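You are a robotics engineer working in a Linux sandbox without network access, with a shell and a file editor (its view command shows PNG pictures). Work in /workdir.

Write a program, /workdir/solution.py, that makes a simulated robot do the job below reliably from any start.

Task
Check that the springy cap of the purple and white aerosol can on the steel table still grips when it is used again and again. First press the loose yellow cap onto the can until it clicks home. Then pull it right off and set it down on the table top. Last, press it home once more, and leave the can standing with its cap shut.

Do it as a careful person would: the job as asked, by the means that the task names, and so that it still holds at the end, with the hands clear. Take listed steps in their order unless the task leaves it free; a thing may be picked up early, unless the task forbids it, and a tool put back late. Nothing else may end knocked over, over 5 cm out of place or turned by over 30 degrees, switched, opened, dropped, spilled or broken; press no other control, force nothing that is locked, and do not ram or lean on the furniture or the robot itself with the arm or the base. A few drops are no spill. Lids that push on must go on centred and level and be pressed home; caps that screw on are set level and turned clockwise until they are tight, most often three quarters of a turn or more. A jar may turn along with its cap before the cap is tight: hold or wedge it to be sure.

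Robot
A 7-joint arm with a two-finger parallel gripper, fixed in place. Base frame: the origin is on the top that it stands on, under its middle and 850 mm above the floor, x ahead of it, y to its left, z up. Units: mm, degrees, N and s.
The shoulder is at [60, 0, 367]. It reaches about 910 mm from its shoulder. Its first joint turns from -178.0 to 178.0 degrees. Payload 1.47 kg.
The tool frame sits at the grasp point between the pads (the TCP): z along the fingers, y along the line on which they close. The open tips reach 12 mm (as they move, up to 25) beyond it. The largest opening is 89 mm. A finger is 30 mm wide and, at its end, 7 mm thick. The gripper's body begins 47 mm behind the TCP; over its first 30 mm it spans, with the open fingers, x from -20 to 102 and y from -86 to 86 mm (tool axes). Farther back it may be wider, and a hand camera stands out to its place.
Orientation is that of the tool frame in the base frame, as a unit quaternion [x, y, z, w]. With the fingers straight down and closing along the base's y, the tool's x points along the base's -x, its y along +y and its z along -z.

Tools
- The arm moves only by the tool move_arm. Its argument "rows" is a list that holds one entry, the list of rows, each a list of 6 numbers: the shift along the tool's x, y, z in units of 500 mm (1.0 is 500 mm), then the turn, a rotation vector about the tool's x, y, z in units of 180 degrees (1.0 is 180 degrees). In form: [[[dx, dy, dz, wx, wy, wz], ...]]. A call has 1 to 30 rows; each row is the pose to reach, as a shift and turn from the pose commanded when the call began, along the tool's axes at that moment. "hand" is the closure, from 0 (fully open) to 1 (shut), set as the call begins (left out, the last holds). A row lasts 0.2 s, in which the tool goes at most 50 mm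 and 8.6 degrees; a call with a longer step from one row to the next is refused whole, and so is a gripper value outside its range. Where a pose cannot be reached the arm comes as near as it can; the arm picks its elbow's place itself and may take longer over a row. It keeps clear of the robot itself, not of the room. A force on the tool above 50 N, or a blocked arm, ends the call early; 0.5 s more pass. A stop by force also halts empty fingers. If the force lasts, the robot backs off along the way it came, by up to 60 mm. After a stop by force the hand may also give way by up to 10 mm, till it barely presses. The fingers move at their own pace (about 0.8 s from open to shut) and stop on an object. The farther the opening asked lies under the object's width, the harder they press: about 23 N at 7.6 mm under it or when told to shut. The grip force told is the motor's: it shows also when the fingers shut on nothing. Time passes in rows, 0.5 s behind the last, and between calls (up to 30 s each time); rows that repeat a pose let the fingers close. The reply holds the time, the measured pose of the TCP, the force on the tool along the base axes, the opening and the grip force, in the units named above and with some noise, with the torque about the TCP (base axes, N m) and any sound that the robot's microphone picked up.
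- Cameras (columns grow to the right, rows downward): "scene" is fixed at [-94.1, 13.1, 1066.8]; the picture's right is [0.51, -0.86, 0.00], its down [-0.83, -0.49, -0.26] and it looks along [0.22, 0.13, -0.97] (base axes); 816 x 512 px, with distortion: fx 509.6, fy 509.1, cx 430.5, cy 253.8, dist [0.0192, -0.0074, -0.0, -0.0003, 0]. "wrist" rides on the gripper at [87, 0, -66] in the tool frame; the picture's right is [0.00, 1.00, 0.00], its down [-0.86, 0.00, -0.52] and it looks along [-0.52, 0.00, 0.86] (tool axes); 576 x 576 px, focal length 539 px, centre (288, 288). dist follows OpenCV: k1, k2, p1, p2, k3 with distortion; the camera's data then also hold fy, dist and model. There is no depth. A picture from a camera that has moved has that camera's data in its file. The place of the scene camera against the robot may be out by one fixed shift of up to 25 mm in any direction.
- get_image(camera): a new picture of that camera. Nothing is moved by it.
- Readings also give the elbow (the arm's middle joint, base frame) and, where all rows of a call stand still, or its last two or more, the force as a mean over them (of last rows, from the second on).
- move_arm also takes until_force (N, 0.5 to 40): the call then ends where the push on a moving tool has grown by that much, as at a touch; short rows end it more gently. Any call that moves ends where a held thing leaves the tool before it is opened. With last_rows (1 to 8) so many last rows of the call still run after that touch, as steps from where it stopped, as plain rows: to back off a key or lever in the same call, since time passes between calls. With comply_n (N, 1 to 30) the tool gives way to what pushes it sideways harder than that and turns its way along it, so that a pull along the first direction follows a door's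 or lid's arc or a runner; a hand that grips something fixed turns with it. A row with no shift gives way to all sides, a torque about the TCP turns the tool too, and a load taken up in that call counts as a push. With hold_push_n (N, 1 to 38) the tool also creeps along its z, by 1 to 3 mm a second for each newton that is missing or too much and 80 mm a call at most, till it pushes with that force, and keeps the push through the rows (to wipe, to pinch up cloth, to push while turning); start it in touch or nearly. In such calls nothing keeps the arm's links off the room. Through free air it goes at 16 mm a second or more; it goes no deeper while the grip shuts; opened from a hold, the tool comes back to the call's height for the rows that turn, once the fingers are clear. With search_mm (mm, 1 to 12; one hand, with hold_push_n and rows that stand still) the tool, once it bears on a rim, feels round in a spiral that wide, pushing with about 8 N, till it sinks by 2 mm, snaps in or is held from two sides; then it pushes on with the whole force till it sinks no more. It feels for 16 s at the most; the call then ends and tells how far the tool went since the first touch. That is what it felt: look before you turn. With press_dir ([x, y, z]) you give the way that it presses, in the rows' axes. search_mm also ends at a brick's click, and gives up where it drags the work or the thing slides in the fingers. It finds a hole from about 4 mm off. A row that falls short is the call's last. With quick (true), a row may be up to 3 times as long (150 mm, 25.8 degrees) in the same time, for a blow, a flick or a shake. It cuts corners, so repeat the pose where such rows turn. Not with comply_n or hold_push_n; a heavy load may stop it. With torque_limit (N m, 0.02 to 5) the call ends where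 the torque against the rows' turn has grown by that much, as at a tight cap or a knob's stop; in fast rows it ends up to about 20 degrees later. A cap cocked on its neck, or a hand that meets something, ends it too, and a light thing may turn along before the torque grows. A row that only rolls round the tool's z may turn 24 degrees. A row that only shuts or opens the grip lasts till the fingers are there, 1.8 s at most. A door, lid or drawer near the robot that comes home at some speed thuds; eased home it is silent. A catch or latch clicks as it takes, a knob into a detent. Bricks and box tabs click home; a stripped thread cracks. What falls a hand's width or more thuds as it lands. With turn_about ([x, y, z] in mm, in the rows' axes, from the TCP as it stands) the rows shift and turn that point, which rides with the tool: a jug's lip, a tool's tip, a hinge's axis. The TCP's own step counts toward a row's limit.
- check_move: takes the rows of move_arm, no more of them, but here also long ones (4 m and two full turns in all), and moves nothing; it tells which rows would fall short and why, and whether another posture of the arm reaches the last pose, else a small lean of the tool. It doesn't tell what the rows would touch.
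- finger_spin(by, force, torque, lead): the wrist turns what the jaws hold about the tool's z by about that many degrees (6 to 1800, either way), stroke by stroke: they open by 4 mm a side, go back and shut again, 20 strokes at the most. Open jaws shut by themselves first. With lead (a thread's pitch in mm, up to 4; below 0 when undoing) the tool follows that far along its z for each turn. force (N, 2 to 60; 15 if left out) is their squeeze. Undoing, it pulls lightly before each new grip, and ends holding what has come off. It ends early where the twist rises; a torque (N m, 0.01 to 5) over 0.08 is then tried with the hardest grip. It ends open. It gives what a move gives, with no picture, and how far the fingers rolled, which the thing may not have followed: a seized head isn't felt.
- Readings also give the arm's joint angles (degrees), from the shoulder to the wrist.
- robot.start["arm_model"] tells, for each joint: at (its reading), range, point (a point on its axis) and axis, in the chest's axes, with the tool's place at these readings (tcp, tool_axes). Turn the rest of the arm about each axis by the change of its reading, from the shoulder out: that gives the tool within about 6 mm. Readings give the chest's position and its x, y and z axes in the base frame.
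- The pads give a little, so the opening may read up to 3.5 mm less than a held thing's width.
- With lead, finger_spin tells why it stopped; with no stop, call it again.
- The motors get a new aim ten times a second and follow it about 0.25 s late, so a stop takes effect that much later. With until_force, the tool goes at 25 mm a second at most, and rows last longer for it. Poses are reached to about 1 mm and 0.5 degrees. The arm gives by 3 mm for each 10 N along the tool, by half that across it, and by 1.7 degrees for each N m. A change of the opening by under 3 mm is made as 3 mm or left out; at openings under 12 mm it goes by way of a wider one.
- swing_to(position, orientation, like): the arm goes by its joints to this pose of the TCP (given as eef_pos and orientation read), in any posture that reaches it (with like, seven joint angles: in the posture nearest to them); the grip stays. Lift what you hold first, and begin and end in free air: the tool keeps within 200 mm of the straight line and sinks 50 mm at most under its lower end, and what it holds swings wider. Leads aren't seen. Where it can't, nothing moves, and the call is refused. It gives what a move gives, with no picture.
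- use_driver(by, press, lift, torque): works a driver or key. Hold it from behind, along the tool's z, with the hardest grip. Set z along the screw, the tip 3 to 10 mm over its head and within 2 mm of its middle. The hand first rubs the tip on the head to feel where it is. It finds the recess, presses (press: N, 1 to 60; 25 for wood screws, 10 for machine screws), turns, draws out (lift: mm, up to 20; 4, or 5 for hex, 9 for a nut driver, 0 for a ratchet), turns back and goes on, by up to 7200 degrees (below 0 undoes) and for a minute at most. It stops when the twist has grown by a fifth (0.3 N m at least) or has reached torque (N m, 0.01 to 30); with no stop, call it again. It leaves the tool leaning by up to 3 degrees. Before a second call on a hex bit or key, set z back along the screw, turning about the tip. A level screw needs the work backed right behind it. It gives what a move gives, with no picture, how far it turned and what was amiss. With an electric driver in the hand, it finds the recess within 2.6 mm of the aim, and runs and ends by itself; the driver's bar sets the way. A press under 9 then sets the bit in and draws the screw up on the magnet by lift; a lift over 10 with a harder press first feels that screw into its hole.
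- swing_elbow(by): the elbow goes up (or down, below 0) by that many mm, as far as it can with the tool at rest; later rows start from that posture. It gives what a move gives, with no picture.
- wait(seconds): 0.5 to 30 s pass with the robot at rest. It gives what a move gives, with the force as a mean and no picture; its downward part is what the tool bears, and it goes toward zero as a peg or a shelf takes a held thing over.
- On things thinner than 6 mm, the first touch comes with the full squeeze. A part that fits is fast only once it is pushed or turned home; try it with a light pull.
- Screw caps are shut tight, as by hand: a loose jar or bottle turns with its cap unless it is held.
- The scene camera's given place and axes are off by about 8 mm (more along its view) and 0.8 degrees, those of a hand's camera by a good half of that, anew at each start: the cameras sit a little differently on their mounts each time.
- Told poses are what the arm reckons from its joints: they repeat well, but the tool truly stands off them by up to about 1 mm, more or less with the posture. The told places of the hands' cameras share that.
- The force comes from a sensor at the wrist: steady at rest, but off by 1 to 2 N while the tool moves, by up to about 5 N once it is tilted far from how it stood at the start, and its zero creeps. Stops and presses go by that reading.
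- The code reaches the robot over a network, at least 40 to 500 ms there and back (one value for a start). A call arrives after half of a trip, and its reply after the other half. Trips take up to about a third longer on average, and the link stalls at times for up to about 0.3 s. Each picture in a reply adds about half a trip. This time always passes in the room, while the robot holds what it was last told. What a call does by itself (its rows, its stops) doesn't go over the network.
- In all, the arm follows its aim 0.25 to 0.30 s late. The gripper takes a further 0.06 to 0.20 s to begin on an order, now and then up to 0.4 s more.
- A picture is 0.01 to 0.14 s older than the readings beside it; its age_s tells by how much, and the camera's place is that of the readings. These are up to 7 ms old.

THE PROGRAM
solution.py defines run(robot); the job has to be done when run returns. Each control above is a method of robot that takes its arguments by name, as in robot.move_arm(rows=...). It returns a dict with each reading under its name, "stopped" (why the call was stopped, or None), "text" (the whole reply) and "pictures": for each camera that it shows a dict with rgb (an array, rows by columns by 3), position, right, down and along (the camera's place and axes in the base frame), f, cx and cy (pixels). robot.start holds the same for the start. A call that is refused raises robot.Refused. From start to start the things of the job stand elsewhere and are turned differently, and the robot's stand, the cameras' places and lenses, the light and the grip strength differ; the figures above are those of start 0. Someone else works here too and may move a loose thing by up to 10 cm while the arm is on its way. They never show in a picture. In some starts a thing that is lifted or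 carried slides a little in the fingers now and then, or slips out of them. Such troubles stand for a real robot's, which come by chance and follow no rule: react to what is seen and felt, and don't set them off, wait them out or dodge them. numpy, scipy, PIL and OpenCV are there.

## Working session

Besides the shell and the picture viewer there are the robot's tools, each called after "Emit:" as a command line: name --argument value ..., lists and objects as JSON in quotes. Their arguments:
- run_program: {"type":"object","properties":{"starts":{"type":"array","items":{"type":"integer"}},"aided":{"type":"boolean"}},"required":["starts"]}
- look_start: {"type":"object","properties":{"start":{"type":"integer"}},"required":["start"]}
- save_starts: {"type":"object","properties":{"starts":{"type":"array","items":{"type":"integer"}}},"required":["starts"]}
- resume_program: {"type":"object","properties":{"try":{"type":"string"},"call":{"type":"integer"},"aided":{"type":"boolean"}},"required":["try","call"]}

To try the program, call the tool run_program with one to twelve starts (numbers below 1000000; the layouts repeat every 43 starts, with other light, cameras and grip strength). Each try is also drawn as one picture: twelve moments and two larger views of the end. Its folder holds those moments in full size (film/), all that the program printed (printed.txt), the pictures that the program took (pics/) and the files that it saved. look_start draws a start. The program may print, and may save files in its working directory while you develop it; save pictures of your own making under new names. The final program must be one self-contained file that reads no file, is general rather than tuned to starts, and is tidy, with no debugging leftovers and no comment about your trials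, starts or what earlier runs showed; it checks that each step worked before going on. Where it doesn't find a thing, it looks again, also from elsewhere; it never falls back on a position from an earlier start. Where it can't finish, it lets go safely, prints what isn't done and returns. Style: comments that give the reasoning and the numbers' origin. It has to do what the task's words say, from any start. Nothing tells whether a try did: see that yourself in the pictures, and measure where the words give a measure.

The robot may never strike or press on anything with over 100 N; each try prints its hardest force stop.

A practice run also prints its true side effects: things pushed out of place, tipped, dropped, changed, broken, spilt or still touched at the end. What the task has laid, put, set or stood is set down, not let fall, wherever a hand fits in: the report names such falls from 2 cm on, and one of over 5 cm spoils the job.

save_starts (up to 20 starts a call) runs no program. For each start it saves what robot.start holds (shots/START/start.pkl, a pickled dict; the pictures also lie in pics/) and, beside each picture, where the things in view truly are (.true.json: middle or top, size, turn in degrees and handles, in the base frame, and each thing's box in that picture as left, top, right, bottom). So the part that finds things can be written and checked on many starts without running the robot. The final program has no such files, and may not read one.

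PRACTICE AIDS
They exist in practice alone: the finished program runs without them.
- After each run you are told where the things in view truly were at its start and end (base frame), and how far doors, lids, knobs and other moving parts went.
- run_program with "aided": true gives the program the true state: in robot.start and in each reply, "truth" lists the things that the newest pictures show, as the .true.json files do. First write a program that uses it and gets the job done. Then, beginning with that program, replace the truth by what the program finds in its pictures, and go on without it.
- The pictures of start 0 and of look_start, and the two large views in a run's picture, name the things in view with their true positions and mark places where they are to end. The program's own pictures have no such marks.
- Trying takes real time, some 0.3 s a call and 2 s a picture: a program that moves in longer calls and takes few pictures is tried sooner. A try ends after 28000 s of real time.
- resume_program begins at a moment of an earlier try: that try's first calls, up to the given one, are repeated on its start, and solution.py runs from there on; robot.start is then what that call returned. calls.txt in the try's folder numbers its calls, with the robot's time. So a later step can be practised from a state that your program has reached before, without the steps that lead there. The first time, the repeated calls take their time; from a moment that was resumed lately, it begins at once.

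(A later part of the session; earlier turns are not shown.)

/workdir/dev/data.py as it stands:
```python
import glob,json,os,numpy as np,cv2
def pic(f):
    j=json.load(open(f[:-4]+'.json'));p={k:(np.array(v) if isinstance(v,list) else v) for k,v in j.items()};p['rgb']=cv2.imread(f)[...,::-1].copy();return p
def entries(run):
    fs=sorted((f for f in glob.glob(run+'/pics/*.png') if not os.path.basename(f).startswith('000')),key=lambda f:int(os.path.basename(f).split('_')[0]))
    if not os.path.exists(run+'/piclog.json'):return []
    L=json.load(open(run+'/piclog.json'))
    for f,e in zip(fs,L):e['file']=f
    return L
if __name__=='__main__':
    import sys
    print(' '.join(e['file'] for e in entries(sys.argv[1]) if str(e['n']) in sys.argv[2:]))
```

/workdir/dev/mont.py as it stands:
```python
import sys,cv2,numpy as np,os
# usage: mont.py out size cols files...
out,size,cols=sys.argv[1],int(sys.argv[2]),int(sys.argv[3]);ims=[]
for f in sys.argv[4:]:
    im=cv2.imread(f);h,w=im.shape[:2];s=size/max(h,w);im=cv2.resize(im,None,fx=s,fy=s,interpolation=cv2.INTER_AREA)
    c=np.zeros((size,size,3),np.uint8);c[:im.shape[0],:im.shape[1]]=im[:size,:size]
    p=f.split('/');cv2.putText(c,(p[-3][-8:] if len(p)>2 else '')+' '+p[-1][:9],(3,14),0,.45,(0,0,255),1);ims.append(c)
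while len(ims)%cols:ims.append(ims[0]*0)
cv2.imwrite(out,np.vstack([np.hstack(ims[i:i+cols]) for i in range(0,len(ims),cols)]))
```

```bash
cd /workdir && ls runs | tail -5; ls runs/057*; cat dev/see.sh; cat dev/brief.py; sed -n 1,400p runs/057*14*/log.txt | cut -c1-190 | tail -70
```

```text
057_start18
057_start21
057_start23
057_start29
057_start37
runs/057_start12:
calls.txt
film
film.png
log.txt
piclog.json
pics
printed.txt
solution.py

runs/057_start13:
calls.txt
film
film.png
log.txt
piclog.json
pics
printed.txt
solution.py

runs/057_start14:
calls.txt
film
film.png
log.txt
piclog.json
pics
printed.txt
solution.py

runs/057_start16:
calls.txt
film
film.png
log.txt
piclog.json
pics
printed.txt
solution.py

runs/057_start18:
calls.txt
film
film.png
log.txt
piclog.json
pics
printed.txt
solution.py

runs/057_start21:
calls.txt
film
film.png
log.txt
piclog.json
pics
printed.txt
solution.py

runs/057_start23:
calls.txt
film
film.png
log.txt
piclog.json
pics
printed.txt
solution.py

runs/057_start29:
calls.txt
film
film.png
log.txt
piclog.json
pics
printed.txt
solution.py

runs/057_start37:
calls.txt
film
film.png
log.txt
piclog.json
pics
printed.txt
solution.py
# usage: see.sh run size cols calls...
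r=$1; s=$2; c=$3; shift 3
python3 /workdir/dev/mont.py /workdir/dev/m.jpg $s $c $(python3 /workdir/dev/data.py /workdir/runs/$r "$@")
import sys,glob,re
# short account of each run
for run in sorted(sum((glob.glob('/workdir/runs/%s*'%a) for a in sys.argv[1:]),[])):
    L=open(run+('/log.txt' if glob.glob(run+'/log.txt') else '/printed.txt')).read().split('\n');out=[];strokes=0;t='?';last=None
    for i,l in enumerate(L):
        m=re.match(r'(\d+) t(\d+) (\S*) \[(.*?)\]',l)
        if m:
            n,t,w,p=m.groups();p=[round(float(x)) for x in p.split()];tail=w.split('/')[-1]
            if tail=='press_cap' and p[2]<260:
                d=[x for x in L[max(0,i-2):i] if 'diff' in x];out.append('%s:PRESS%s'%(n,'+' if 'snap' in l else '-FAIL z%d%s'%(p[2],d[-1].split('diff')[1] if d else '')))
            elif 'heard' in l:out.append('%s:%s@%s'%(n,l.split('heard')[1][2:-2],tail)+('%d'%((strokes)//2) if 'rub' in w else str(p)))
            if tail=='rub':strokes+=1
            if 'reach' in l:out.append('%s:SHORT@%s'%(n,w))
            if tail=='swing_to' and p[2]>600:out.append('^')
            if 'left the tool' in l:out.append('%s:LOST@%s'%(n,w))
            elif 'stopped' in l and not any(w.endswith(x) for x in('press_cap','stand_can','lower_cap')):out.append('%s:STOP@%s'%(n,w))
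            if 'pick_cap/set_down_cap/grip' in w:out.append('%s:TIP'%n)
            elif 'press_cap/set_down_cap/grip' in w:out.append('%s:REGRIP'%n)
        elif 'PIC scene' in l:out.append('%s:F'%l.split()[0])
        elif ' CHECK ' in l or 'REFUSED' in l:out.append('%s:%s'%(l.split()[0],l.split()[2][:3]))
        elif l and not l[0].isdigit() and not l.startswith('    '):out.append(l[:100])
    print(run.split('/')[-1],'t',t,'pics',sum('PIC' in l for l in L),' '.join(out)[:600])
46 pull_cap/note PIC wrist [('aer', [119.0, -162.0, 115.0], 0), ('lid', [122.0, -157.0, 302.0], 1)]
     can [ 122.7 -166.5    2.1] [ 0.  -0.1] sup [0.  0.7 0.8 0.6 1.  0.1 0.8 0.9]
47 t82 set_down_cap/lower_cap/go_over/draw_in [ 124.2 -163.   319.7] F [ 0.1 -0.3 -0.2] w 65.6 g 17.5 [-18 -67 -35 155 -25  97  36]  
48 t84 set_down_cap/lower_cap/go_over/swing_to [239.8   4.6 319.6] F [-1.  -0.1 -0.6] w 65.6 g 17.1 [  1 -51   0 156   0  87   0]  
50 t86 set_down_cap/lower_cap/go_over [283.    5.3 270.1] F [-0.2  0.1 -0.4] w 65.2 g 16.6 [  2 -37   0 157   0  72   0]  
51 set_down_cap/lower_cap PIC wrist [('aer', [119.0, -162.0, 115.0], 0), ('lid', [275.0, 6.0, 267.0], 1)]
     held [280.6   7.7 237.8] [0.3 0.5] sup [1.  0.2 0.  0.7]
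52 t95 set_down_cap/lower_cap [284.6   3.5  67. ] F [-0.3  0.1 -0.3] w 65.2 g 16.4   
53 t97 set_down_cap/lower_cap [284.3   2.8  32.9] F [-0.4 -0.4 -0.3] w 65.2 g 16.9  stopped in row 9: the force on the tool changed by as much as wa 
54 t99 set_down_cap/grip [284.9   3.6  32.9] F [-0.2 -0.1 -0.1] w 88.4 g 0.1   
55 t101 set_down_cap [284.7   3.2 140.1] F [-0.6 -0.1 -0.4] w 88.4 g 0.0   
56 set_down_cap/note PIC wrist [('aer', [119.0, -162.0, 115.0], 0), ('lid', [277.0, 4.0, 30.0], 0)]
     can None
     cap 0.98 [282.7   5.5  -0.1] [-0.1  0. ] sup [0.  0.1 1.  1. ]
57 t104 press_cap/pick_cap/grasp_cap/go_over/draw_in [241.2   2.6 320.1] F [-0.4 -0.5 -0.4] w 88.4 g 0.1 [  1 -51   0 156   0  86   0]  
58 t106 press_cap/pick_cap/grasp_cap/go_over/swing_to [259.7   4.6 319.9] F [-0.4 -0.1 -0.8] w 88.4 g 0.0 [ 13 -52   0 158 -10  82 -52]  
60 t108 press_cap/pick_cap/grasp_cap/go_over [282.8   5.6 270. ] F [-0.1  0.2 -0.6] w 88.4 g 0.1 [ 12 -43  -1 162 -12  70 -50]  
61 t113 press_cap/pick_cap/grasp_cap [283.5   5.7 139.9] F [-0.5  0.  -0.5] w 88.4 g 0.1   
62 press_cap/pick_cap/grasp_cap/note PIC wrist [('aer', [119.0, -162.0, 115.0], 0), ('lid', [277.0, 4.0, 30.0], 0)]
     can None
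     cap 0.99 [277.9   9.4  -0.2] [-0.1  0. ] sup [0.  1.  1.  0.3]
63 t115 press_cap/pick_cap/grasp_cap [278.    9.1  94.7] F [-0.2  0.  -0.3] w 88.4 g 0.0   
64 t118 press_cap/pick_cap/grasp_cap [278.1   9.5  33.7] F [ 0.1  0.  -0.5] w 88.4 g 0.0   
65 t121 press_cap/pick_cap/grasp_cap/grip [278.    9.6  34. ] F [ 0.1 -0.   0.5] w 61.2 g 5.6   
66 t122 press_cap/pick_cap/grasp_cap [277.7   9.4  77.6] F [ 0.1 -0.3 -0.1] w 61.2 g 6.1   
67 t124 press_cap/go_over/draw_in [278.7  10.4 319.9] F [ 0.   0.2 -0.6] w 61.2 g 6.4 [ 10 -48   2 156  -8  79 -53]  
68 t126 press_cap/go_over/swing_to [247.2 -76.2 340.2] F [-0.3 -0.4  0. ] w 58.4 g 0.1 [  3 -50 -13 152 -15  88 -22] the held thing left the tool; the commanded pose is now the meas ['heard:
69 t127 press_cap/go_over/grip [247.3 -73.8 339.5] F [-0.2 -0.  -0.4] w 54.4 g 0.1 [  3 -50 -13 152 -14  88 -22]  
70 press_cap/line_up PIC wrist [('aer', [119.0, -162.0, 115.0], 0), ('lid', [262.0, -46.0, 30.0], 0)]
     held False
     can [ 124.6 -157.4    0.5] [-0.1 -0. ] sup [0.5 0.5 0.6 1.  0.8 1.  0.6 0.9]
71 t130 press_cap/release/grip [247.3 -73.8 339.4] F [-0.2 -0.1 -0.5] w 88.4 g 0.0   
72 t131 press_cap/release [247.  -73.7 295.1] F [-0.4  0.3 -0.4] w 88.4 g 0.0   
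73 press_cap/note PIC wrist [('aer', [119.0, -162.0, 115.0], 0), ('lid', [262.0, -46.0, 30.0], 0)]
     can [ 124.8 -157.5    1.1] [-0.2  0. ] sup [0.6 0.5 0.6 1.  0.9 0.9 0.6 0.7]
     seated None
     cap 0.00 None
74 press_cap/find PIC scene [('aer', [119.0, -162.0, 115.0], 0), ('lid', [262.0, -46.0, 30.0], 0)]
75 t133 press_cap/find/draw_in [246.9 -73.8 319.7] F [-0.1 -0.1 -0.2] w 88.4 g 0.0   
76 t135 press_cap/find/swing_to [254.1  93.4 320.2] F [ 0.2  0.2 -0.4] w 88.4 g 0.0 [ 38 -54   0 159 -12  77 -75]  
77 press_cap/find/note PIC wrist [('aer', [119.0, -162.0, 115.0], 0), ('lid', [262.0, -46.0, 30.0], 0)]
     can None
     cap 0.99 [258.8 -38.9   1.5] [-0. -0.] sup [0.1 1.  1.  0.9]
78 t138 press_cap/pick_cap/grasp_cap/go_over/swing_to [236.4 -34.3 320.1] F [ 0.  -0.3 -0.1] w 88.4 g 0.1 [ -8 -51  -2 156  -1  87   2]  
80 t140 press_cap/pick_cap/grasp_cap/go_over [259.7 -39.5 270.2] F [-0.3 -0.1 -0.1] w 88.4 g 0.0 [ -8 -42  -2 160  -2  74   2]  
81 t146 press_cap/pick_cap/grasp_cap [258.3 -38.7 140.1] F [-0.1 -0.2 -0.5] w 88.4 g 0.1   
82 press_cap/pick_cap/grasp_cap/note PIC wrist [('aer', [119.0, -162.0, 115.0], 0), ('lid', [262.0, -46.0, 30.0], 0)]
     can None
     cap 0.98 [268.6 -45.    0.5] [-0.1  0. ] sup [0.  0.1 1.  1. ]
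83 t148 press_cap/pick_cap/grasp_cap [268.8 -45.2  94.5] F [-0.2  0.2  0.2] w 88.4 g 0.1   
84 t151 press_cap/pick_cap/grasp_cap [268.8 -44.7  32.6] F [-0.4  0.  -0.2] w 88.4 g 0.0   
85 t153 press_cap/pick_cap/grasp_cap/grip [269.  -44.9  33. ] F [-0.5 -0.2  0.6] w 60.8 g 5.6   
86 t154 press_cap/pick_cap/grasp_cap [267.9 -45.1  78.1] F [ 0.2  0.  -0.4] w 60.8 g 5.5   
87 t156 press_cap/go_over/draw_in [236.8 -37.7 319.7] F [-0.3 -0.3 -0.6] w 60.8 g 5.5 [ -7 -51  -4 156  -2  87   2]  
88 t158 press_cap/go_over/swing_to [ 175.1 -127.9  339.7] F [ 0.2  0.2 -0.2] w 58.4 g 0.0 [ -6 -62 -29 153 -19  97  28] the held thing left the tool; the commanded pose is now the meas ['hea
89 t160 press_cap/go_over/grip [ 175.2 -127.6  339.2] F [-0.3 -0.4 -0.3] w 54.4 g 0.1 [ -6 -62 -29 153 -19  97  28]  
90 press_cap/line_up PIC wrist [('aer', [119.0, -162.0, 115.0], 0), ('lid', [173.0, -31.0, 30.0], 180)]
     held False
     can [ 124.8 -164.4    2.7] [0.1 0. ] sup [0.  0.7 0.8 0.5 1.  0.9 0.5 1. ]
91 t162 press_cap/release/grip [ 175.2 -127.6  339.2] F [-0.3 -0.4 -0.3] w 88.4 g 0.0   
92 t164 press_cap/release [ 175.  -127.1  294.9] F [ 0.  -0.3 -0.1] w 88.4 g 0.0   
93 press_cap/note PIC wrist [('aer', [119.0, -162.0, 115.0], 0), ('lid', [173.0, -31.0, 30.0], 180)]
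     can [ 124.9 -164.1    2.6] [ 0.1 -0.1] sup [0.  0.6 0.8 0.8 1.  0.9 0.4 0.6]
     seated None
     cap 0.48 [178.7 -34.4  60.6] [-0. -0.] sup [0.1 0.2 1.  0.9]
94 t165 press_cap/pick_cap/grasp_cap/go_over/draw_in [ 175.3 -127.3  320.7] F [-0.5 -0.2  0. ] w 88.4 g 0.0 [ -7 -62 -30 156 -21  94  28]  
95 t167 press_cap/pick_cap/grasp_cap/go_over/swing_to [234.5 -50.4 320. ] F [-0.2 -0.1 -0.3] w 88.4 g 0.0 [ -8 -51  -4 156  -5  87  -8]  
96 press_cap/pick_cap/grasp_cap/go_over/reaches CHECK would fall short: row 5 (row 5: the arm would meet the robot's body; short by 84.0 mm and 0.0 degrees; no clear posture reaches th
Not done: the arm cannot get there
97 t168 give_up/let_go/grip [234.  -50.6 320. ] F [-0.2 -0.2 -0.2] w 88.4 g 0.1   
```

```bash
cd /workdir && python3 dev/brief.py 057; cut -c1-230 runs/057_start18/log.txt | sed -n '/^6[0-9] /,$p' | tail -75; cat dev/kin.py | head -40
```

```text
057_start12 t 254 pics 18 1:F ^ 5:REF ^ 10:F 29:PRESS+ 69:pop@rub3 101:PRESS+ Done
057_start13 t 406 pics 33 1:F ^ ^ 9:F 33:REGRIP 49:F 61:PRESS+ 150:pop@rub23 185:REGRIP 205:PRESS+ Done
057_start14 t 168 pics 19 1:F ^ ^ 9:F 28:PRESS+ 44:pop@rub1 68:thud@swing_to[247, -76, 340] 68:LOST@press_cap/go_over/swing_to 74:F 88:thud, thud@swing_to[175, -128, 340] 88:LOST@press_cap/go_over/swing_to 96:CHE Not done: the arm cannot get there
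057_start16 t 188 pics 17 1:F 5:F ^ ^ 28:PRESS+ 47:pop@rub3 77:PRESS+ Done
057_start18 t 155 pics 29 1:F 5:F ^ ^ 26:F 30:F 33:F 36:F 51:REGRIP 67:F 84:REGRIP 96:thud@swing_to[252, -71, 354] 96:LOST@press_cap/go_over/swing_to 104:CHE Not done: the arm cannot get there
057_start21 t 423 pics 20 2:F 7:CHE 26:PRESS+ 171:pop@rub45 176:CHE 188:CHE 207:PRESS+ Done
057_start23 t 159 pics 17 1:F 6:CHE 25:PRESS+ 41:pop@rub1 46:CHE 58:CHE 79:PRESS+ Done
057_start29 t 162 pics 19 1:F 5:F ^ ^ 26:F 36:PRESS+ 57:pop@rub1 85:PRESS+ Done
057_start37 t 305 pics 27 1:F 5:F ^ ^ 12:F 15:F 18:F 30:LOST@press_cap/go_over/draw_in 53:PRESS+ 112:pop@rub17 142:PRESS+ Done
60 t88 press_cap/pick_cap/grasp_cap/grip [279.3   2.9  33.2] F [0.1 0.2 0.6] w 60.8 g 4.5   
61 t89 press_cap/pick_cap/grasp_cap [279.8   2.9  77.6] F [-0.1  0.  -0.3] w 60.8 g 4.1   
62 t91 press_cap/go_over/draw_in [279.3   4.  320.2] F [-0.1  0.5  0.3] w 60.8 g 3.8 [  8 -48   3 156  -8  78 -54]  
63 t95 press_cap/go_over/swing_to [ 101.  -195.7  320. ] F [ 0.   0.2 -0.1] w 60.8 g 4.1 [-12 -92 -46 154 -39 104 114]  
65 t96 press_cap/go_over [ 105.6 -219.4  304.8] F [0.1 0.3 0. ] w 60.8 g 3.9 [-10 -89 -52 152 -43 102 114]  
66 press_cap/line_up PIC wrist [('aer', [107.0, -221.0, 115.0], 0), ('lid', [105.0, -220.0, 302.0], 0)]
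     held [ 105.3 -219.7  269.4] [-0.3 -0.2] sup [1.  0.9 0.  0.9]
     can None
67 press_cap/line_up/find PIC scene [('aer', [107.0, -221.0, 115.0], 0), ('lid', [105.0, -220.0, 302.0], 0)]
68 t98 press_cap/line_up/find/draw_in [ 105.9 -219.1  320.1] F [ 0.   0.3 -0.1] w 60.8 g 4.3   
69 t102 press_cap/line_up/find/swing_to [ 175.2 -181.7  320.2] F [-0.2  0.2 -0.1] w 60.8 g 4.7 [ -9 -61 -26 157 -32  89 -50]  
70 press_cap/line_up/find/note PIC wrist [('aer', [107.0, -221.0, 115.0], 0), ('lid', [176.0, -181.0, 314.0], 0)]
     can [ 105.5 -219.9   -4.3] [ 0.2 -0.1] sup [0.4 0.7 0.7 1.  0.8 0.1 0.  0. ]
71 t104 press_cap/line_up/go_over/swing_to [ 100.6 -199.2  319.9] F [0.  0.4 0. ] w 60.8 g 4.6 [ -7 -73 -39 154 -40 105 -15]  
73 t105 press_cap/line_up/go_over [ 105.9 -219.8  305.3] F [0.1 0.  0.1] w 60.8 g 4.6 [ -6 -70 -44 153 -44 101 -16]  
74 press_cap/line_up PIC wrist [('aer', [107.0, -221.0, 115.0], 0), ('lid', [107.0, -220.0, 288.0], 0)]
     held [ 107.4 -218.8  256.4] [ 0.2 -0.4] sup [1.  0.9 0.  0.9]
     can [ 105.4 -218.7   -4.5] [ 0.1 -0.2] sup [0.  0.8 0.7 0.8 1.  0.7 0.5 1. ]
     diff [ 1.4  0.7 60.9]
75 t107 press_cap/line_up [ 104.7 -220.4  262.4] F [0. 0. 0.] w 64.5 g 13.8   
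76 press_cap/line_up PIC wrist [('aer', [107.0, -221.0, 115.0], 0), ('lid', [106.0, -221.0, 243.0], 1)]
     held [ 105.3 -220.1  206.8] [-0.7  0.1] sup [0.2 1.  0.3 0.9]
     can [ 105.4 -219.1   -4.4] [ 0.2 -0.3] sup [0.1 1.  0.7 1.  1.  0.8 0.5 0.9]
77 t109 press_cap/set_down_cap/lower_cap/go_over/draw_in [ 104.5 -220.3  320.4] F [-0.1  0.   0. ] w 64.8 g 14.6 [ -5 -69 -42 151 -42 103 -16]  
78 t110 press_cap/set_down_cap/lower_cap/go_over/swing_to [259.7   2.4 319.8] F [-0.1  0.  -0.3] w 64.8 g 14.6 [ 12 -52   0 158 -10  82 -51]  
80 t112 press_cap/set_down_cap/lower_cap/go_over [280.7   2.1 270.5] F [-0.4  0.1  0.1] w 64.8 g 13.9 [ 12 -45  -2 162 -12  70 -50]  
81 press_cap/set_down_cap/lower_cap PIC wrist [('aer', [107.0, -221.0, 115.0], 0), ('lid', [282.0, 4.0, 245.0], 3)]
     held [281.4   4.6 209.4] [-1.1 -2.6] sup [0.3 0.9 0.7 0.9]
82 t120 press_cap/set_down_cap/lower_cap [279.1   2.5  87.7] F [-0.1  0.2 -0.1] w 64.8 g 14.5   
83 t122 press_cap/set_down_cap/lower_cap [279.3   3.   56.3] F [ 0.1  0.1 -0.1] w 64.8 g 14.3  stopped in row 8: the force on the tool changed by as much as wa 
84 t124 press_cap/set_down_cap/grip [279.4   3.   56.3] F [ 0.1  0.1 -0.1] w 88.8 g 0.0   
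85 t126 press_cap/set_down_cap [278.5   2.3 140. ] F [0.1 0.4 0. ] w 88.8 g 0.1   
86 press_cap/set_down_cap/note PIC wrist [('aer', [107.0, -221.0, 115.0], 0), ('lid', [280.0, 5.0, 30.0], 0)]
     can None
     cap 1.00 [278.9   4.   -5.5] [ 0.1 -0.1] sup [0.  1.  1.  0.8]
88 t128 press_cap/pick_cap/grasp_cap/go_over [279.5   4.  270. ] F [ 0.   0.  -0.2] w 88.8 g 0.0 [  9 -44   1 162  -9  70 -47]  
89 t134 press_cap/pick_cap/grasp_cap [279.5   3.9 140.2] F [ 0.  -0.1 -0.1] w 88.8 g 0.1   
90 press_cap/pick_cap/grasp_cap/note PIC wrist [('aer', [107.0, -221.0, 115.0], 0), ('lid', [280.0, 5.0, 30.0], 0)]
     can None
     cap 0.99 [278.6   3.7  -5.9] [ 0.  -0.1] sup [0.  1.  1.  0.8]
91 t136 press_cap/pick_cap/grasp_cap [279.    3.7  94.9] F [ 0.3  0.3 -0.6] w 88.8 g 0.1   
92 t139 press_cap/pick_cap/grasp_cap [278.6   4.   33.1] F [0.  0.2 0. ] w 88.8 g 0.1   
93 t140 press_cap/pick_cap/grasp_cap/grip [278.8   4.   33.3] F [0.2 0.1 1. ] w 61.3 g 5.5   
94 t142 press_cap/pick_cap/grasp_cap [277.8   3.3  77.8] F [-0.1  0.2 -0.3] w 61.3 g 5.0   
95 t144 press_cap/go_over/draw_in [276.3   2.6 319.9] F [ 0.   0.3 -0.3] w 61.3 g 5.4 [  6 -47   4 155  -7  79 -51]  
96 t146 press_cap/go_over/swing_to [251.9 -71.  354.3] F [0.3 0.4 0.2] w 58.9 g 0.1 [  2 -48 -13 148 -12  90 -13] the held thing left the tool; the commanded pose is now the meas ['heard: thud']
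97 t147 press_cap/go_over/grip [251.8 -70.1 353.5] F [-0.   0.1 -0.1] w 54.8 g 0.1 [  2 -48 -12 149 -12  90 -13]  
98 press_cap/line_up PIC wrist [('aer', [107.0, -221.0, 115.0], 0), ('lid', [157.0, -14.0, 42.0], 152)]
     held False
     can [ 106.1 -218.8   -4.5] [ 0.3 -0. ] sup [0.  1.  0.6 1.  0.8 0.4 0.5 0.5]
99 t149 press_cap/release/grip [251.8 -70.1 353.5] F [-0.   0.2 -0.1] w 88.8 g 0.0   
100 t151 press_cap/release [251.3 -69.7 295. ] F [ 0.1  0.3 -0.2] w 88.8 g 0.1   
101 press_cap/note PIC wrist [('aer', [107.0, -221.0, 115.0], 0), ('lid', [157.0, -14.0, 42.0], 153)]
     can [ 106.  -218.7   -5.1] [ 0.2 -0.1] sup [0.  1.  0.7 0.9 0.7 0.9 0.2 0.3]
     seated None
     cap 0.66 [159.5 -11.6  60.7] [-0. -0.] sup [0.  0.4 0.6 0.5]
102 t152 press_cap/pick_cap/grasp_cap/go_over/draw_in [251.3 -70.3 320.1] F [ 0.1  0.3 -0.1] w 88.8 g 0.1 [  2 -47 -13 154 -13  85 -13]  
103 t153 press_cap/pick_cap/grasp_cap/go_over/swing_to [238.5 -20.6 320.3] F [ 0.   0.  -0.1] w 88.8 g 0.0 [ -5 -51   0 156  -1  87  -4]  
104 press_cap/pick_cap/grasp_cap/go_over/reaches CHECK would fall short: row 3, 4, 5 (row 3: the arm would meet the robot's body; short by 79.0 mm and 0.0 degrees; no clear posture reac
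Not done: the arm cannot get there
105 t155 give_up/let_go/grip [238.7 -20.9 320.4] F [ 0.  -0.  -0.1] w 88.8 g 0.1   
import numpy as np,pickle
from scipy.spatial.transform import Rotation as Rot
from scipy.optimize import least_squares
np.set_printoptions(precision=0,suppress=True,linewidth=200)
M=pickle.load(open('/workdir/shots/0/start.pkl','rb'))['arm_model']
def fk(q):
    R=np.eye(3);t=np.array([0,0,367.]);pts=[]
    for qi,q0,ax,pt in zip(q,M['at'],M['axis'],M['point']):
        pt=np.array(pt);pts.append(R@pt+t)
        r=Rot.from_rotvec(np.array(ax)*np.radians(qi-q0)).as_matrix()
        t=t+R@(pt-r@pt);R=R@r
    return R@np.array(M['tcp'])+t,R@np.array(M['tool_axes']).T,np.array(pts)
def down(yaw):
    a=np.radians(yaw);x=np.array([np.cos(a),np.sin(a),0]);z=np.array([0,0,-1.]);return np.column_stack([x,np.cross(z,x),z])
def ik(p,R,q0):
    def f(q):
        P,RR,_=fk(q);return np.r_[P-p,200*Rot.from_matrix(RR.T@R).as_rotvec(),q[2]-q0[2]]
    s=least_squares(f,q0);return s.x
if __name__=='__main__':
    for z in (30,55,230,300,340,400):
        for r in (170,195,220,260,300,350,420):
            q=ik(np.array([60+r,0,z]),down(0),np.array([0,-20,0,150,0,40,0.]));P,R,pts=fk(q)
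            print(z,r,q[[1,3,5]],'elbow',(pts[3]-[60,0,0])[[0,2]],'wrist',(pts[5]-[60,0,0])[[0,2]],end=' | ' if r in(170,220,300) else '\n')
```

```bash
cd /workdir && cat dev/t16.py; python3 dev/t16.py 057_18:25,66,74,76 057_13:25,48 
```

```text
import sys
from data import *
from main import *
import main
np.set_printoptions(precision=1,suppress=True,linewidth=200)
out=[]
for a in sys.argv[1:]:
  run,ns=a.split(':');run=glob.glob('../runs/'+run.replace('_','_start'))[0]
  for e in entries(run):
    if str(e['n']) in ns.split(','):
        d=pic(e['file']);P=Picture(d);c=np.array(e['truth']['aerosol can']['centre'] if e['truth'] else e['p']);can=P.standing_can(c);main.SUPPORT['held']=0
        J=Job.__new__(Job);J.arm=Arm.__new__(Arm);J.arm.state={'eef_pos':e['p'],'orientation':e['q'],'grip_width':e['w']};J.arm.holding=True
        cap=P.cap_near(can.foot+SEAT*can.axis,(6,6,12)) if e['w']>80 else J.held_cap(P)
        print(e['n'],'can',can,'\n   cap',cap)
        im=cv2.resize(d['rgb'][...,::-1].copy(),None,fx=1.1,fy=1.1)
        for sh,f,col in((CAN,can,(255,0,0)),(COLLAR,can,(255,255,0)),(CAP,cap,(0,0,255))):
            if f:
                Rm=Rotation.align_vectors([f.axis],[UP])[0].as_matrix().T
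                for p in P.pixels(sh.outline(P.eye-f.foot,14,Rm)+f.foot).reshape(-1,2):cv2.circle(im,tuple(int(round((x+.5)*1.1-.5)) for x in p),1,col,-1)
        out.append(im[:,60:-60])
cv2.imwrite('m.jpg',np.hstack(out))Traceback (most recent call last):
  File "/workdir/dev/t16.py", line 8, in <module>
    run,ns=a.split(':');run=glob.glob('../runs/'+run.replace('_','_start'))[0]
                            ~~~~~~~~~~~~~~~~~~~~~~~~~~~~~~~~~~~~~~~~~~~~~~~^^^
IndexError: list index out of range
```

View /workdir/dev/m.jpg

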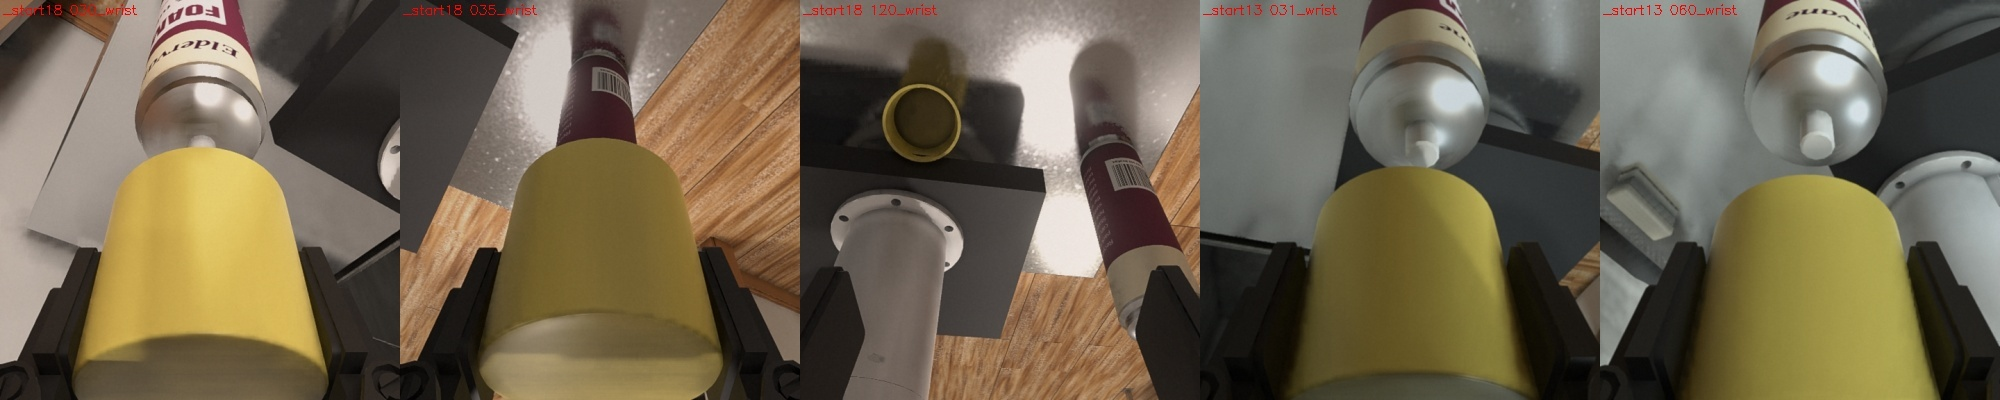

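```bash
cd /workdir/dev && cat room.py; python3 room.py 2>&1 | head -60
```

```text
import pickle,json,glob,os,numpy as np,cv2
def load(i):
    d=pickle.load(open(f'/workdir/shots/{i}/start.pkl','rb'))
    T={}
    for c in ('scene','wrist'):
        for x in json.load(open(f'/workdir/shots/{i}/pics/000_{c}.true.json'))['things']:T.setdefault(x['name'],x)
    return d,T
def frame(T):
    # room frame: origin cap, y toward wall
    if 'lid' in T:
        a=np.radians(T['lid']['yaw']);o=np.array(T['lid']['centre'][:2])
    elif 'steel side table' in T:
        t=T['steel side table'];a=np.radians(t['yaw']);R=np.array([[np.cos(a),-np.sin(a)],[np.sin(a),np.cos(a)]]);o=np.array(t['top'][:2])+R@[-53,110]
    else:
        t=T['white hand towel'];c=np.array(t['own_corners']);v=c[1,:2]-c[0,:2];a=np.radians(round(np.degrees(np.arctan2(v[1],v[0]))/45)*45)
        R=np.array([[np.cos(a),-np.sin(a)],[np.sin(a),np.cos(a)]]);o=np.array(t['centre'][:2])-R@[-7.5,168]
    R=np.array([[np.cos(a),-np.sin(a)],[np.sin(a),np.cos(a)]])
    return o,R,np.degrees(a)
def proj(p,P):
    q=np.asarray(P,float)-p['position'];x=q@p['right'];y=q@p['down'];z=q@p['along'];x=x/z;y=y/z
    if 'dist' in p:
        k1,k2,p1,p2,k3=p['dist'];r=x*x+y*y;s=1+k1*r+k2*r*r+k3*r**3
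        x,y=x*s+2*p1*x*y+p2*(r+2*x*x),y*s+p1*(r+2*y*y)+2*p2*x*y
    return np.stack([p['f']*x+p['cx'],p.get('fy',p['f'])*y+p['cy']],-1)
ids=sorted(int(os.path.basename(p)) for p in glob.glob('/workdir/shots/*') if os.path.exists(p+'/start.pkl'))
if __name__=='__main__':
    for i in ids:
        d,T=load(i);o,R,a=frame(T);f=lambda p:np.round(R.T@(np.array(p[:2])-o)).astype(int)
        can=np.array(T['aerosol can']['centre'][:2])
        lv=T.get('lever of the door to the golf den')
        print(i,'yaw',a,'cap',np.round(o),'r %.0f'%np.hypot(*(o-[60,0])),'can',can,'r %.0f'%np.hypot(*(can-[60,0])),'| room: can',f(can),'d %.0f'%np.hypot(*f(can)),'J1',f([60,0]),'eef',f(d['eef_pos']),d['eef_pos'][2],'lev',lv and f(lv['pivot']),'q',np.round(d['joint angles']).astype(int))
0 yaw -45.0 cap [ 57. 269.] r 269 can [201. 187.] r 234 | room: can [160  44] d 166 J1 [ 193 -188] eef [334 140] 451.8 lev [480  68] q [  61  -28  -30  119  -14   86 -145]
1 yaw -135.0 cap [ 269. -127.] r 245 can [  36. -226.] r 227 | room: can [235 -95] d 253 J1 [  58 -238] eef [ -6 104] 467.5 lev None q [-42 -25   6 118   2  87 143]
2 yaw -45.0 cap [ 92. 304.] r 306 can [169. 177.] r 208 | room: can [144 -35] d 148 J1 [ 192 -238] eef [ 239 -157] 188.3 lev [479  68] q [  9 -58   6 181   5  78  -9]
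3 yaw -45.0 cap [127. 269.] r 277 can [402. 220.] r 407 | room: can [229 160] d 279 J1 [ 143 -238] eef [118  40] 370.1 lev None q [  41  -40    7  144    5   76 -135]
4 yaw -135.0 cap [ 269. -127.] r 245 can [ 105. -238.] r 242 | room: can [194 -37] d 197 J1 [  58 -238] eef [-58  78] 381.2 lev None q [-32 -28   6 134   3  74 152]
5 yaw -90.0 cap [280. 100.] r 242 can [ 225. -128.] r 209 | room: can [228 -55] d 235 J1 [ 100 -220] eef [-94  60] 425.4 lev None q [  54  -28  -15  126   -7   81 -138]
6 yaw -45.0 cap [ 56. 269.] r 269 can [263. 233.] r 309 | room: can [172 121] d 210 J1 [ 193 -187] eef [53 75] 462.0 lev None q [  64  -35    6  126    3   89 -111]
7 yaw -45.0 cap [ 92. 304.] r 306 can [205. 142.] r 203 | room: can [194 -35] d 197 J1 [ 192 -238] eef [ 97 108] 435.3 lev None q [  52  -24    6  122    2   81 -122]
8 yaw -180.0 cap [ 100. -280.] r 283 can [  42. -170.] r 171 | room: can [  58 -110] d 124 J1 [  40 -280] eef [ 0 64] 427.1 lev None q [-90 -26   6 125   2  80  94]
9 yaw -45.0 cap [127. 269.] r 277 can [355. 144.] r 328 | room: can [250  73] d 260 J1 [ 143 -238] eef [-101   65] 470.9 lev None q [ 77 -17   6 110   2  86 -98]
10 yaw -180.0 cap [ 100. -280.] r 283 can [  94. -189.] r 192 | room: can [  6 -91] d 91 J1 [  40 -280] eef [-176   13] 416.3 lev None q [-59 -22   4 124   2  78 125]
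11 yaw -45.0 cap [127. 269.] r 277 can [197. 220.] r 259 | room: can [84 15] d 85 J1 [ 143 -237] eef [304  68] 372.1 lev [480  68] q [  85  -47  -50  132  -34   84 -130]
12 yaw -90.0 cap [230. 100.] r 197 can [366. -81.] r 317 | room: can [182 136] d 227 J1 [ 100 -170] eef [274 141] 383.1 lev [480  68] q [-40 -24   9 131   4  73 147]
13 yaw -90.0 cap [280.   0.] r 220 can [ 108. -194.] r 200 | room: can [ 194 -172] d 259 J1 [   0 -220] eef [306 114] 440.3 lev [480  67] q [-29  -5 -13 104  -1  81 138]
14 yaw -90.0 cap [280.   0.] r 220 can [ 171. -175.] r 207 | room: can [ 175 -109] d 206 J1 [   0 -220] eef [ 88 102] 402.6 lev None q [-33 -30  14 131   7  78 158]
15 yaw 180.0 cap [ 150. -230.] r 247 can [  29. -193.] r 195 | room: can [121 -37] d 127 J1 [  90 -230] eef [89 85] 341.1 lev None q [-96 -32   5 143   3  68  88]
16 yaw -90.0 cap [280.  50.] r 226 can [ 200. -152.] r 207 | room: can [202 -80] d 217 J1 [  50 -220] eef [243 140] 387.1 lev [480  67] q [-49 -14  19 121   5  73 148]
17 yaw -45.0 cap [127. 269.] r 277 can [331. 202.] r 338 | room: can [192  97] d 215 J1 [ 143 -237] eef [308  54] 378.2 lev [480  68] q [  76  -44  -45  133  -30   83 -135]
18 yaw -90.0 cap [280.   0.] r 220 can [ 107. -221.] r 226 | room: can [ 221 -173] d 281 J1 [   0 -220] eef [ 431 -153] 443.6 lev [480  67] q [-83  -8   2 107   0  82  99]
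19 yaw -45.0 cap [127. 269.] r 277 can [230. 190.] r 255 | room: can [129  17] d 130 J1 [ 143 -237] eef [159 108] 461.1 lev None q [  44  -25   -2  119   -1   86 -137]
20 yaw -45.0 cap [128. 269.] r 277 can [419. 216.] r 419 | room: can [244 169] d 297 J1 [ 142 -238] eef [380  -5] 395.8 lev [480  67] q [  81  -62  -50  128  -43   99 -136]
21 yaw -135.0 cap [ 198. -198.] r 242 can [  66. -222.] r 222 | room: can [110 -77] d 134 J1 [ -42 -238] eef [389 -29] 408.5 lev [480  67] q [-109    0    0  104    0   76   71]
22 yaw -90.0 cap [230. 100.] r 197 can [ 277. -102.] r 240 | room: can [202  47] d 207 J1 [ 100 -170] eef [89 90] 465.2 lev None q [  57  -53  -30  128  -24  100 -146]
23 yaw -135.0 cap [ 198. -198.] r 241 can [  28. -225.] r 227 | room: can [ 139 -101] d 172 J1 [ -42 -238] eef [ 1 40] 437.8 lev None q [-62 -39   6 132   4  86 122]
24 yaw -135.0 cap [ 198. -198.] r 241 can [  52. -185.] r 185 | room: can [  94 -112] d 146 J1 [ -42 -238] eef [-47 109] 462.8 lev None q [-34 -25  -8 119  -4  86 139]
25 yaw -90.0 cap [280. 100.] r 242 can [254. -84.] r 211 | room: can [184 -26] d 186 J1 [ 100 -220] eef [-176   77] 420.5 lev None q [  37  -14    5  116    1   78 -138]
26 yaw -45.0 cap [163. 233.] r 255 can [348. 204.] r 353 | room: can [151 110] d 187 J1 [  92 -238] eef [-17  33] 390.1 lev None q [  59  -37    6  139    4   78 -117]
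27 yaw -45.0 cap [163. 233.] r 255 can [393. 232.] r 406 | room: can [163 162] d 230 J1 [  92 -238] eef [-64  95] 430.1 lev None q [  63  -22    6  122    2   80 -112]
28 yaw -45.0 cap [ 92. 304.] r 306 can [286. 162.] r 278 | room: can [238  37] d 241 J1 [ 192 -238] eef [-5 50] 469.3 lev None q [  70  -25    7  117    3   87 -104]
29 yaw -90.0 cap [280.   0.] r 220 can [ 155. -191.] r 213 | room: can [ 191 -125] d 228 J1 [   0 -220] eef [242 135] 382.0 lev [480  67] q [-46  -9  10 118   2  71 144]
30 yaw -90.0 cap [230. 100.] r 197 can [ 338. -132.] r 308 | room: can [232 108] d 256 J1 [ 100 -170] eef [89 90] 463.7 lev None q [  57  -53  -30  128  -24  100 -146]
31 yaw -45.0 cap [ 92. 304.] r 306 can [266. 249.] r 323 | room: can [162  84] d 182 J1 [ 192 -238] eef [245 100] 380.5 lev [479  68] q [  52  -28  -13  134   -6   74 -138]
32 yaw -135.0 cap [ 268. -127.] r 244 can [  97. -186.] r 190 | room: can [163 -80] d 182 J1 [  57 -237] eef [312 -40] 428.4 lev [479  67] q [-104  -31    5  128    3   82   80]
33 yaw -45.0 cap [127. 269.] r 277 can [341. 194.] r 341 | room: can [205  99] d 228 J1 [ 143 -237] eef [362  80] 400.7 lev [480  68] q [  86  -41  -56  121  -33   86 -140]
34 yaw -135.0 cap [ 269. -127.] r 245 can [ 128. -172.] r 185 | room: can [132 -68] d 148 J1 [  58 -238] eef [-153   24] 415.0 lev None q [  70  -54  -48  126  -37   96 -148]
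35 yaw -135.0 cap [304. -92.] r 261 can [  78. -189.] r 190 | room: can [228 -91] d 245 J1 [ 107 -238] eef [107 109] 367.3 lev None q [-51 -26   5 135   2  71 133]
36 yaw -90.0 cap [280.   0.] r 220 can [ 158. -218.] r 239 | room: can [ 218 -122] d 250 J1 [   0 -220] eef [-46 109] 440.3 lev None q [  77  -48  -44  123  -31   95 -139]
37 yaw -90.0 cap [280.  50.] r 226 can [234. -48.] r 180 | room: can [ 98 -46] d 108 J1 [  50 -220] eef [202 157] 361.4 lev [480  67] q [-46 -14  21 125   6  68 153]
38 yaw -135.0 cap [ 198. -198.] r 242 can [  22. -213.] r 216 | room: can [ 135 -114] d 177 J1 [ -42 -238] eef [168 114] 455.6 lev None q [-80 -13   4 110   1  84 103]
40 yaw -90.0 cap [230. 100.] r 197 can [344. -89.] r 298 | room: can [189 114] d 221 J1 [ 100 -170] eef [30 83] 465.0 lev None q [  66  -50  -28  128  -21   99 -136]
41 yaw -180.0 cap [ 150. -280.] r 294 can [  11. -189.] r 195 | room: can [139 -91] d 166 J1 [  90 -280] eef [350 109] 418.9 lev [480  68] q [-126   -2    2  104    0   78   56]
42 yaw -135.0 cap [234. -91.] r 196 can [ 143. -194.] r 211 | room: can [137   9] d 137 J1 [  59 -187] eef [342  80] 391.4 lev [481  68] q [-96 -17   4 124   1  73  87]
43 yaw -45.0 cap [ 56. 269.] r 269 can [201. 187.] r 234 | room: can [161  45] d 167 J1 [ 193 -187] eef [-173   -1] 410.3 lev None q [100 -13   7 117   2  76 -73]
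44 yaw -135.0 cap [ 269. -127.] r 245 can [  36. -226.] r 227 | room: can [235 -95] d 253 J1 [  58 -238] eef [198  99] 400.2 lev [480  67] q [-74 -22   6 127   2  75 110]
45 yaw -45.0 cap [ 92. 304.] r 306 can [169. 177.] r 208 | room: can [144 -35] d 148 J1 [ 192 -238] eef [ 239 -156] 188.4 lev None q [  9 -58   6 181   5  78  -9]
```

```bash
cd /workdir/dev && python3 t16.py 057_18:25,76 057_13:25,48; grep -n -A4 -E '^(2[3-7]|4[6-9]) ' ../runs/057_start13/log.txt | cut -c1-170 | head -40;  sed -n '/^17[0-9] /,/^187 /p' ../runs/057_start13/log.txt | cut -c1-170
```

```text
25 can None 
   cap Fit(foot=array([ 105. , -223.6,  261.3]), axis=array([0., 0., 1.]), support=array([1., 1., 0., 1.]))
76 can Fit(foot=array([ 105.4, -219.1,   -4.4]), axis=array([ 0., -0.,  1.]), support=array([0.1, 1. , 0.7, 1. , 1. , 0.8, 0.5, 0.9])) 
   cap None
25 can Fit(foot=array([ 108.3, -200.9,   -0.1]), axis=array([-0.,  0.,  1.]), support=array([0. , 0.6, 0.8, 0.1, 0.9, 0. , 0.3, 0.9])) 
   cap Fit(foot=array([ 112.4, -190.4,  265.9]), axis=array([0. , 0.1, 1. ]), support=array([0.7, 0.1, 0. , 0.3]))
48 can Fit(foot=array([ 103.5, -199.2,    0.9]), axis=array([0., 0., 1.]), support=array([0. , 0.5, 0.4, 0.3, 0.5, 0.8, 0.1, 0.9])) 
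   cap Fit(foot=array([ 113. , -190. ,  272.6]), axis=array([0., 0., 1.]), support=array([0.8, 0. , 0. , 0.6]))
29:24 t43 press_cap/go_over [ 114.6 -190.2  305.2] F [ 0.6 -0.2 -0.4] w 60.8 g 4.0 [ -5 -76 -48 152 -37 103  50]  
30:25 press_cap/line_up PIC wrist [('aer', [108.0, -194.0, 115.0], 0), ('lid', [113.0, -183.0, 296.0], 1)]
31-     held None
32-     can [ 108.3 -201.    -0.1] [-0.1  0.1] sup [0.  0.6 0.8 0.1 0.9 0.  0.3 0.9]
33:26 t44 press_cap/set_down_cap/lower_cap/go_over/draw_in [ 114.3 -190.2  319.9] F [ 0.3  0.  -0.8] w 60.8 g 3.9 [ -4 -76 -46 150 -36 105  51]  
34:27 t46 press_cap/set_down_cap/lower_cap/go_over/swing_to [262.8   5.  319.9] F [ 0.2 -0.3 -0.7] w 60.8 g 4.2 [ -9 -52  -1 158   9  81  58]  
35-29 t48 press_cap/set_down_cap/lower_cap/go_over [285.3   5.8 270.7] F [ 0.8  0.  -0.5] w 60.8 g 4.6 [ -8 -44  -1 162  11  68  55]  
36-30 press_cap/set_down_cap/lower_cap PIC wrist [('aer', [108.0, -194.0, 115.0], 0), ('lid', [282.0, 13.0, 262.0], 1)]
37-     held [284.1   5.1 233.4] [-0.3  0.6] sup [1.  0.3 0.  0.2]
38-31 t57 press_cap/set_down_cap/lower_cap [286.    6.   71.5] F [ 0.6  0.1 -0.6] w 60.8 g 4.6   
--
56:47 t85 press_cap/go_over [ 114.8 -190.4  305. ] F [ 0.3 -0.3 -0.1] w 60.4 g 4.3 [ -7 -87 -49 154 -39 104  89]  
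57:48 press_cap/line_up PIC wrist [('aer', [108.0, -194.0, 115.0], 0), ('lid', [117.0, -185.0, 302.0], 0)]
58-     held [ 113.  -190.   272.6] [1.7 0.3] sup [0.8 0.  0.  0.6]
59-     can None
60:49 press_cap/line_up/find PIC scene [('aer', [108.0, -194.0, 115.0], 0), ('lid', [117.0, -185.0, 302.0], 0)]
61-50 t87 press_cap/line_up/find/draw_in [ 114.8 -190.   320.2] F [ 0.6 -0.4 -0.5] w 60.4 g 4.9   
62-51 t90 press_cap/line_up/find/swing_to [ 173.9 -182.   320.1] F [ 0.1  0.4 -0.4] w 60.4 g 4.3 [ -9 -61 -27 157 -33  89 -50]  
63-52 press_cap/line_up/find/note PIC wrist [('aer', [108.0, -194.0, 115.0], 0), ('lid', [169.0, -185.0, 317.0], 0)]
64-     can [ 114.8 -191.9   -1.1] [ 0.1 -0. ] sup [0.  1.  0.7 1.  0.9 1.  0.6 0.7]
170 t322 press_cap/pick_cap/grasp_cap [285.9   6.4  78. ] F [-0.1  0.3  0.2] w 60.4 g 4.0   
171 t324 press_cap/go_over/draw_in [286.1   6.4 319.9] F [0.2 0.  0. ] w 60.8 g 4.6 [  9 -47   2 156  -9  77 -58]  
172 t327 press_cap/go_over/swing_to [ 112.8 -172.3  319.8] F [ 0.3 -0.2 -0.8] w 60.8 g 4.4 [-11 -74 -42 153 -31 103  46]  
174 t328 press_cap/go_over [ 111.7 -168.7  305.1] F [ 0.6 -0.5 -0.5] w 60.8 g 4.4 [-12 -74 -43 156 -32 102  45]  
175 press_cap/line_up PIC wrist [('aer', [111.0, -162.0, 115.0], 0), ('lid', [109.0, -161.0, 296.0], 1)]
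     held [ 110.8 -169.3  268.5] [0.3 0.5] sup [1.  0.2 0.  0.2]
     can [ 112.1 -169.6    2.1] [-0.1  0.4] sup [0.  0.6 0.6 0.8 1.  0.1 0.5 0.8]
     diff [-1.1 -1.  66.4]
176 t331 press_cap/line_up [ 112.8 -167.3  257. ] F [ 0.6 -0.4 -0.5] w 64.4 g 17.8   
177 press_cap/line_up PIC wrist [('aer', [111.0, -162.0, 115.0], 0), ('lid', [110.0, -160.0, 249.0], 0)]
     held None
     can [ 111.6 -168.4    0.3] [0.1 0. ] sup [0.1 0.7 0.8 0.9 0.9 0.4 0.4 0.9]
178 t333 press_cap/set_down_cap/lower_cap/go_over/draw_in [ 112.9 -168.4  319.4] F [ 0.5 -0.3 -0.9] w 64.4 g 17.8 [-11 -74 -41 154 -31 103  46]  
179 t335 press_cap/set_down_cap/lower_cap/go_over/swing_to [263.    5.4 320. ] F [ 0.2 -0.6 -1. ] w 64.4 g 18.2 [ -9 -53  -2 158   9  81  57]  
181 t336 press_cap/set_down_cap/lower_cap/go_over [284.8   4.3 270.2] F [ 0.2  0.  -0.7] w 64.4 g 18.0 [ -8 -44  -1 162  11  68  56]  
182 press_cap/set_down_cap/lower_cap PIC wrist [('aer', [111.0, -162.0, 115.0], 0), ('lid', [282.0, 11.0, 262.0], 0)]
     held [282.8   5.4 231.1] [-0.1  0.2] sup [1.  0.3 0.  0.2]
183 t345 press_cap/set_down_cap/lower_cap [286.8   4.3  73.6] F [ 0.5 -0.3 -0.9] w 64.4 g 17.7   
184 t348 press_cap/set_down_cap/lower_cap [286.7   4.5  37.9] F [ 0.5 -0.4 -0.7] w 64.4 g 18.0  stopped in row 9: the force on the tool changed by as much as wa 
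185 t350 press_cap/set_down_cap/grip [286.8   4.5  37.9] F [ 0.5 -0.3 -0.6] w 88.8 g 0.1   
186 t351 press_cap/set_down_cap [286.8   3.9 140.4] F [ 0.5 -0.1 -0.8] w 88.8 g 0.0   
187 press_cap/set_down_cap/note PIC wrist [('aer', [111.0, -162.0, 115.0], 0), ('lid', [284.0, 12.0, 30.0], 0)]
```

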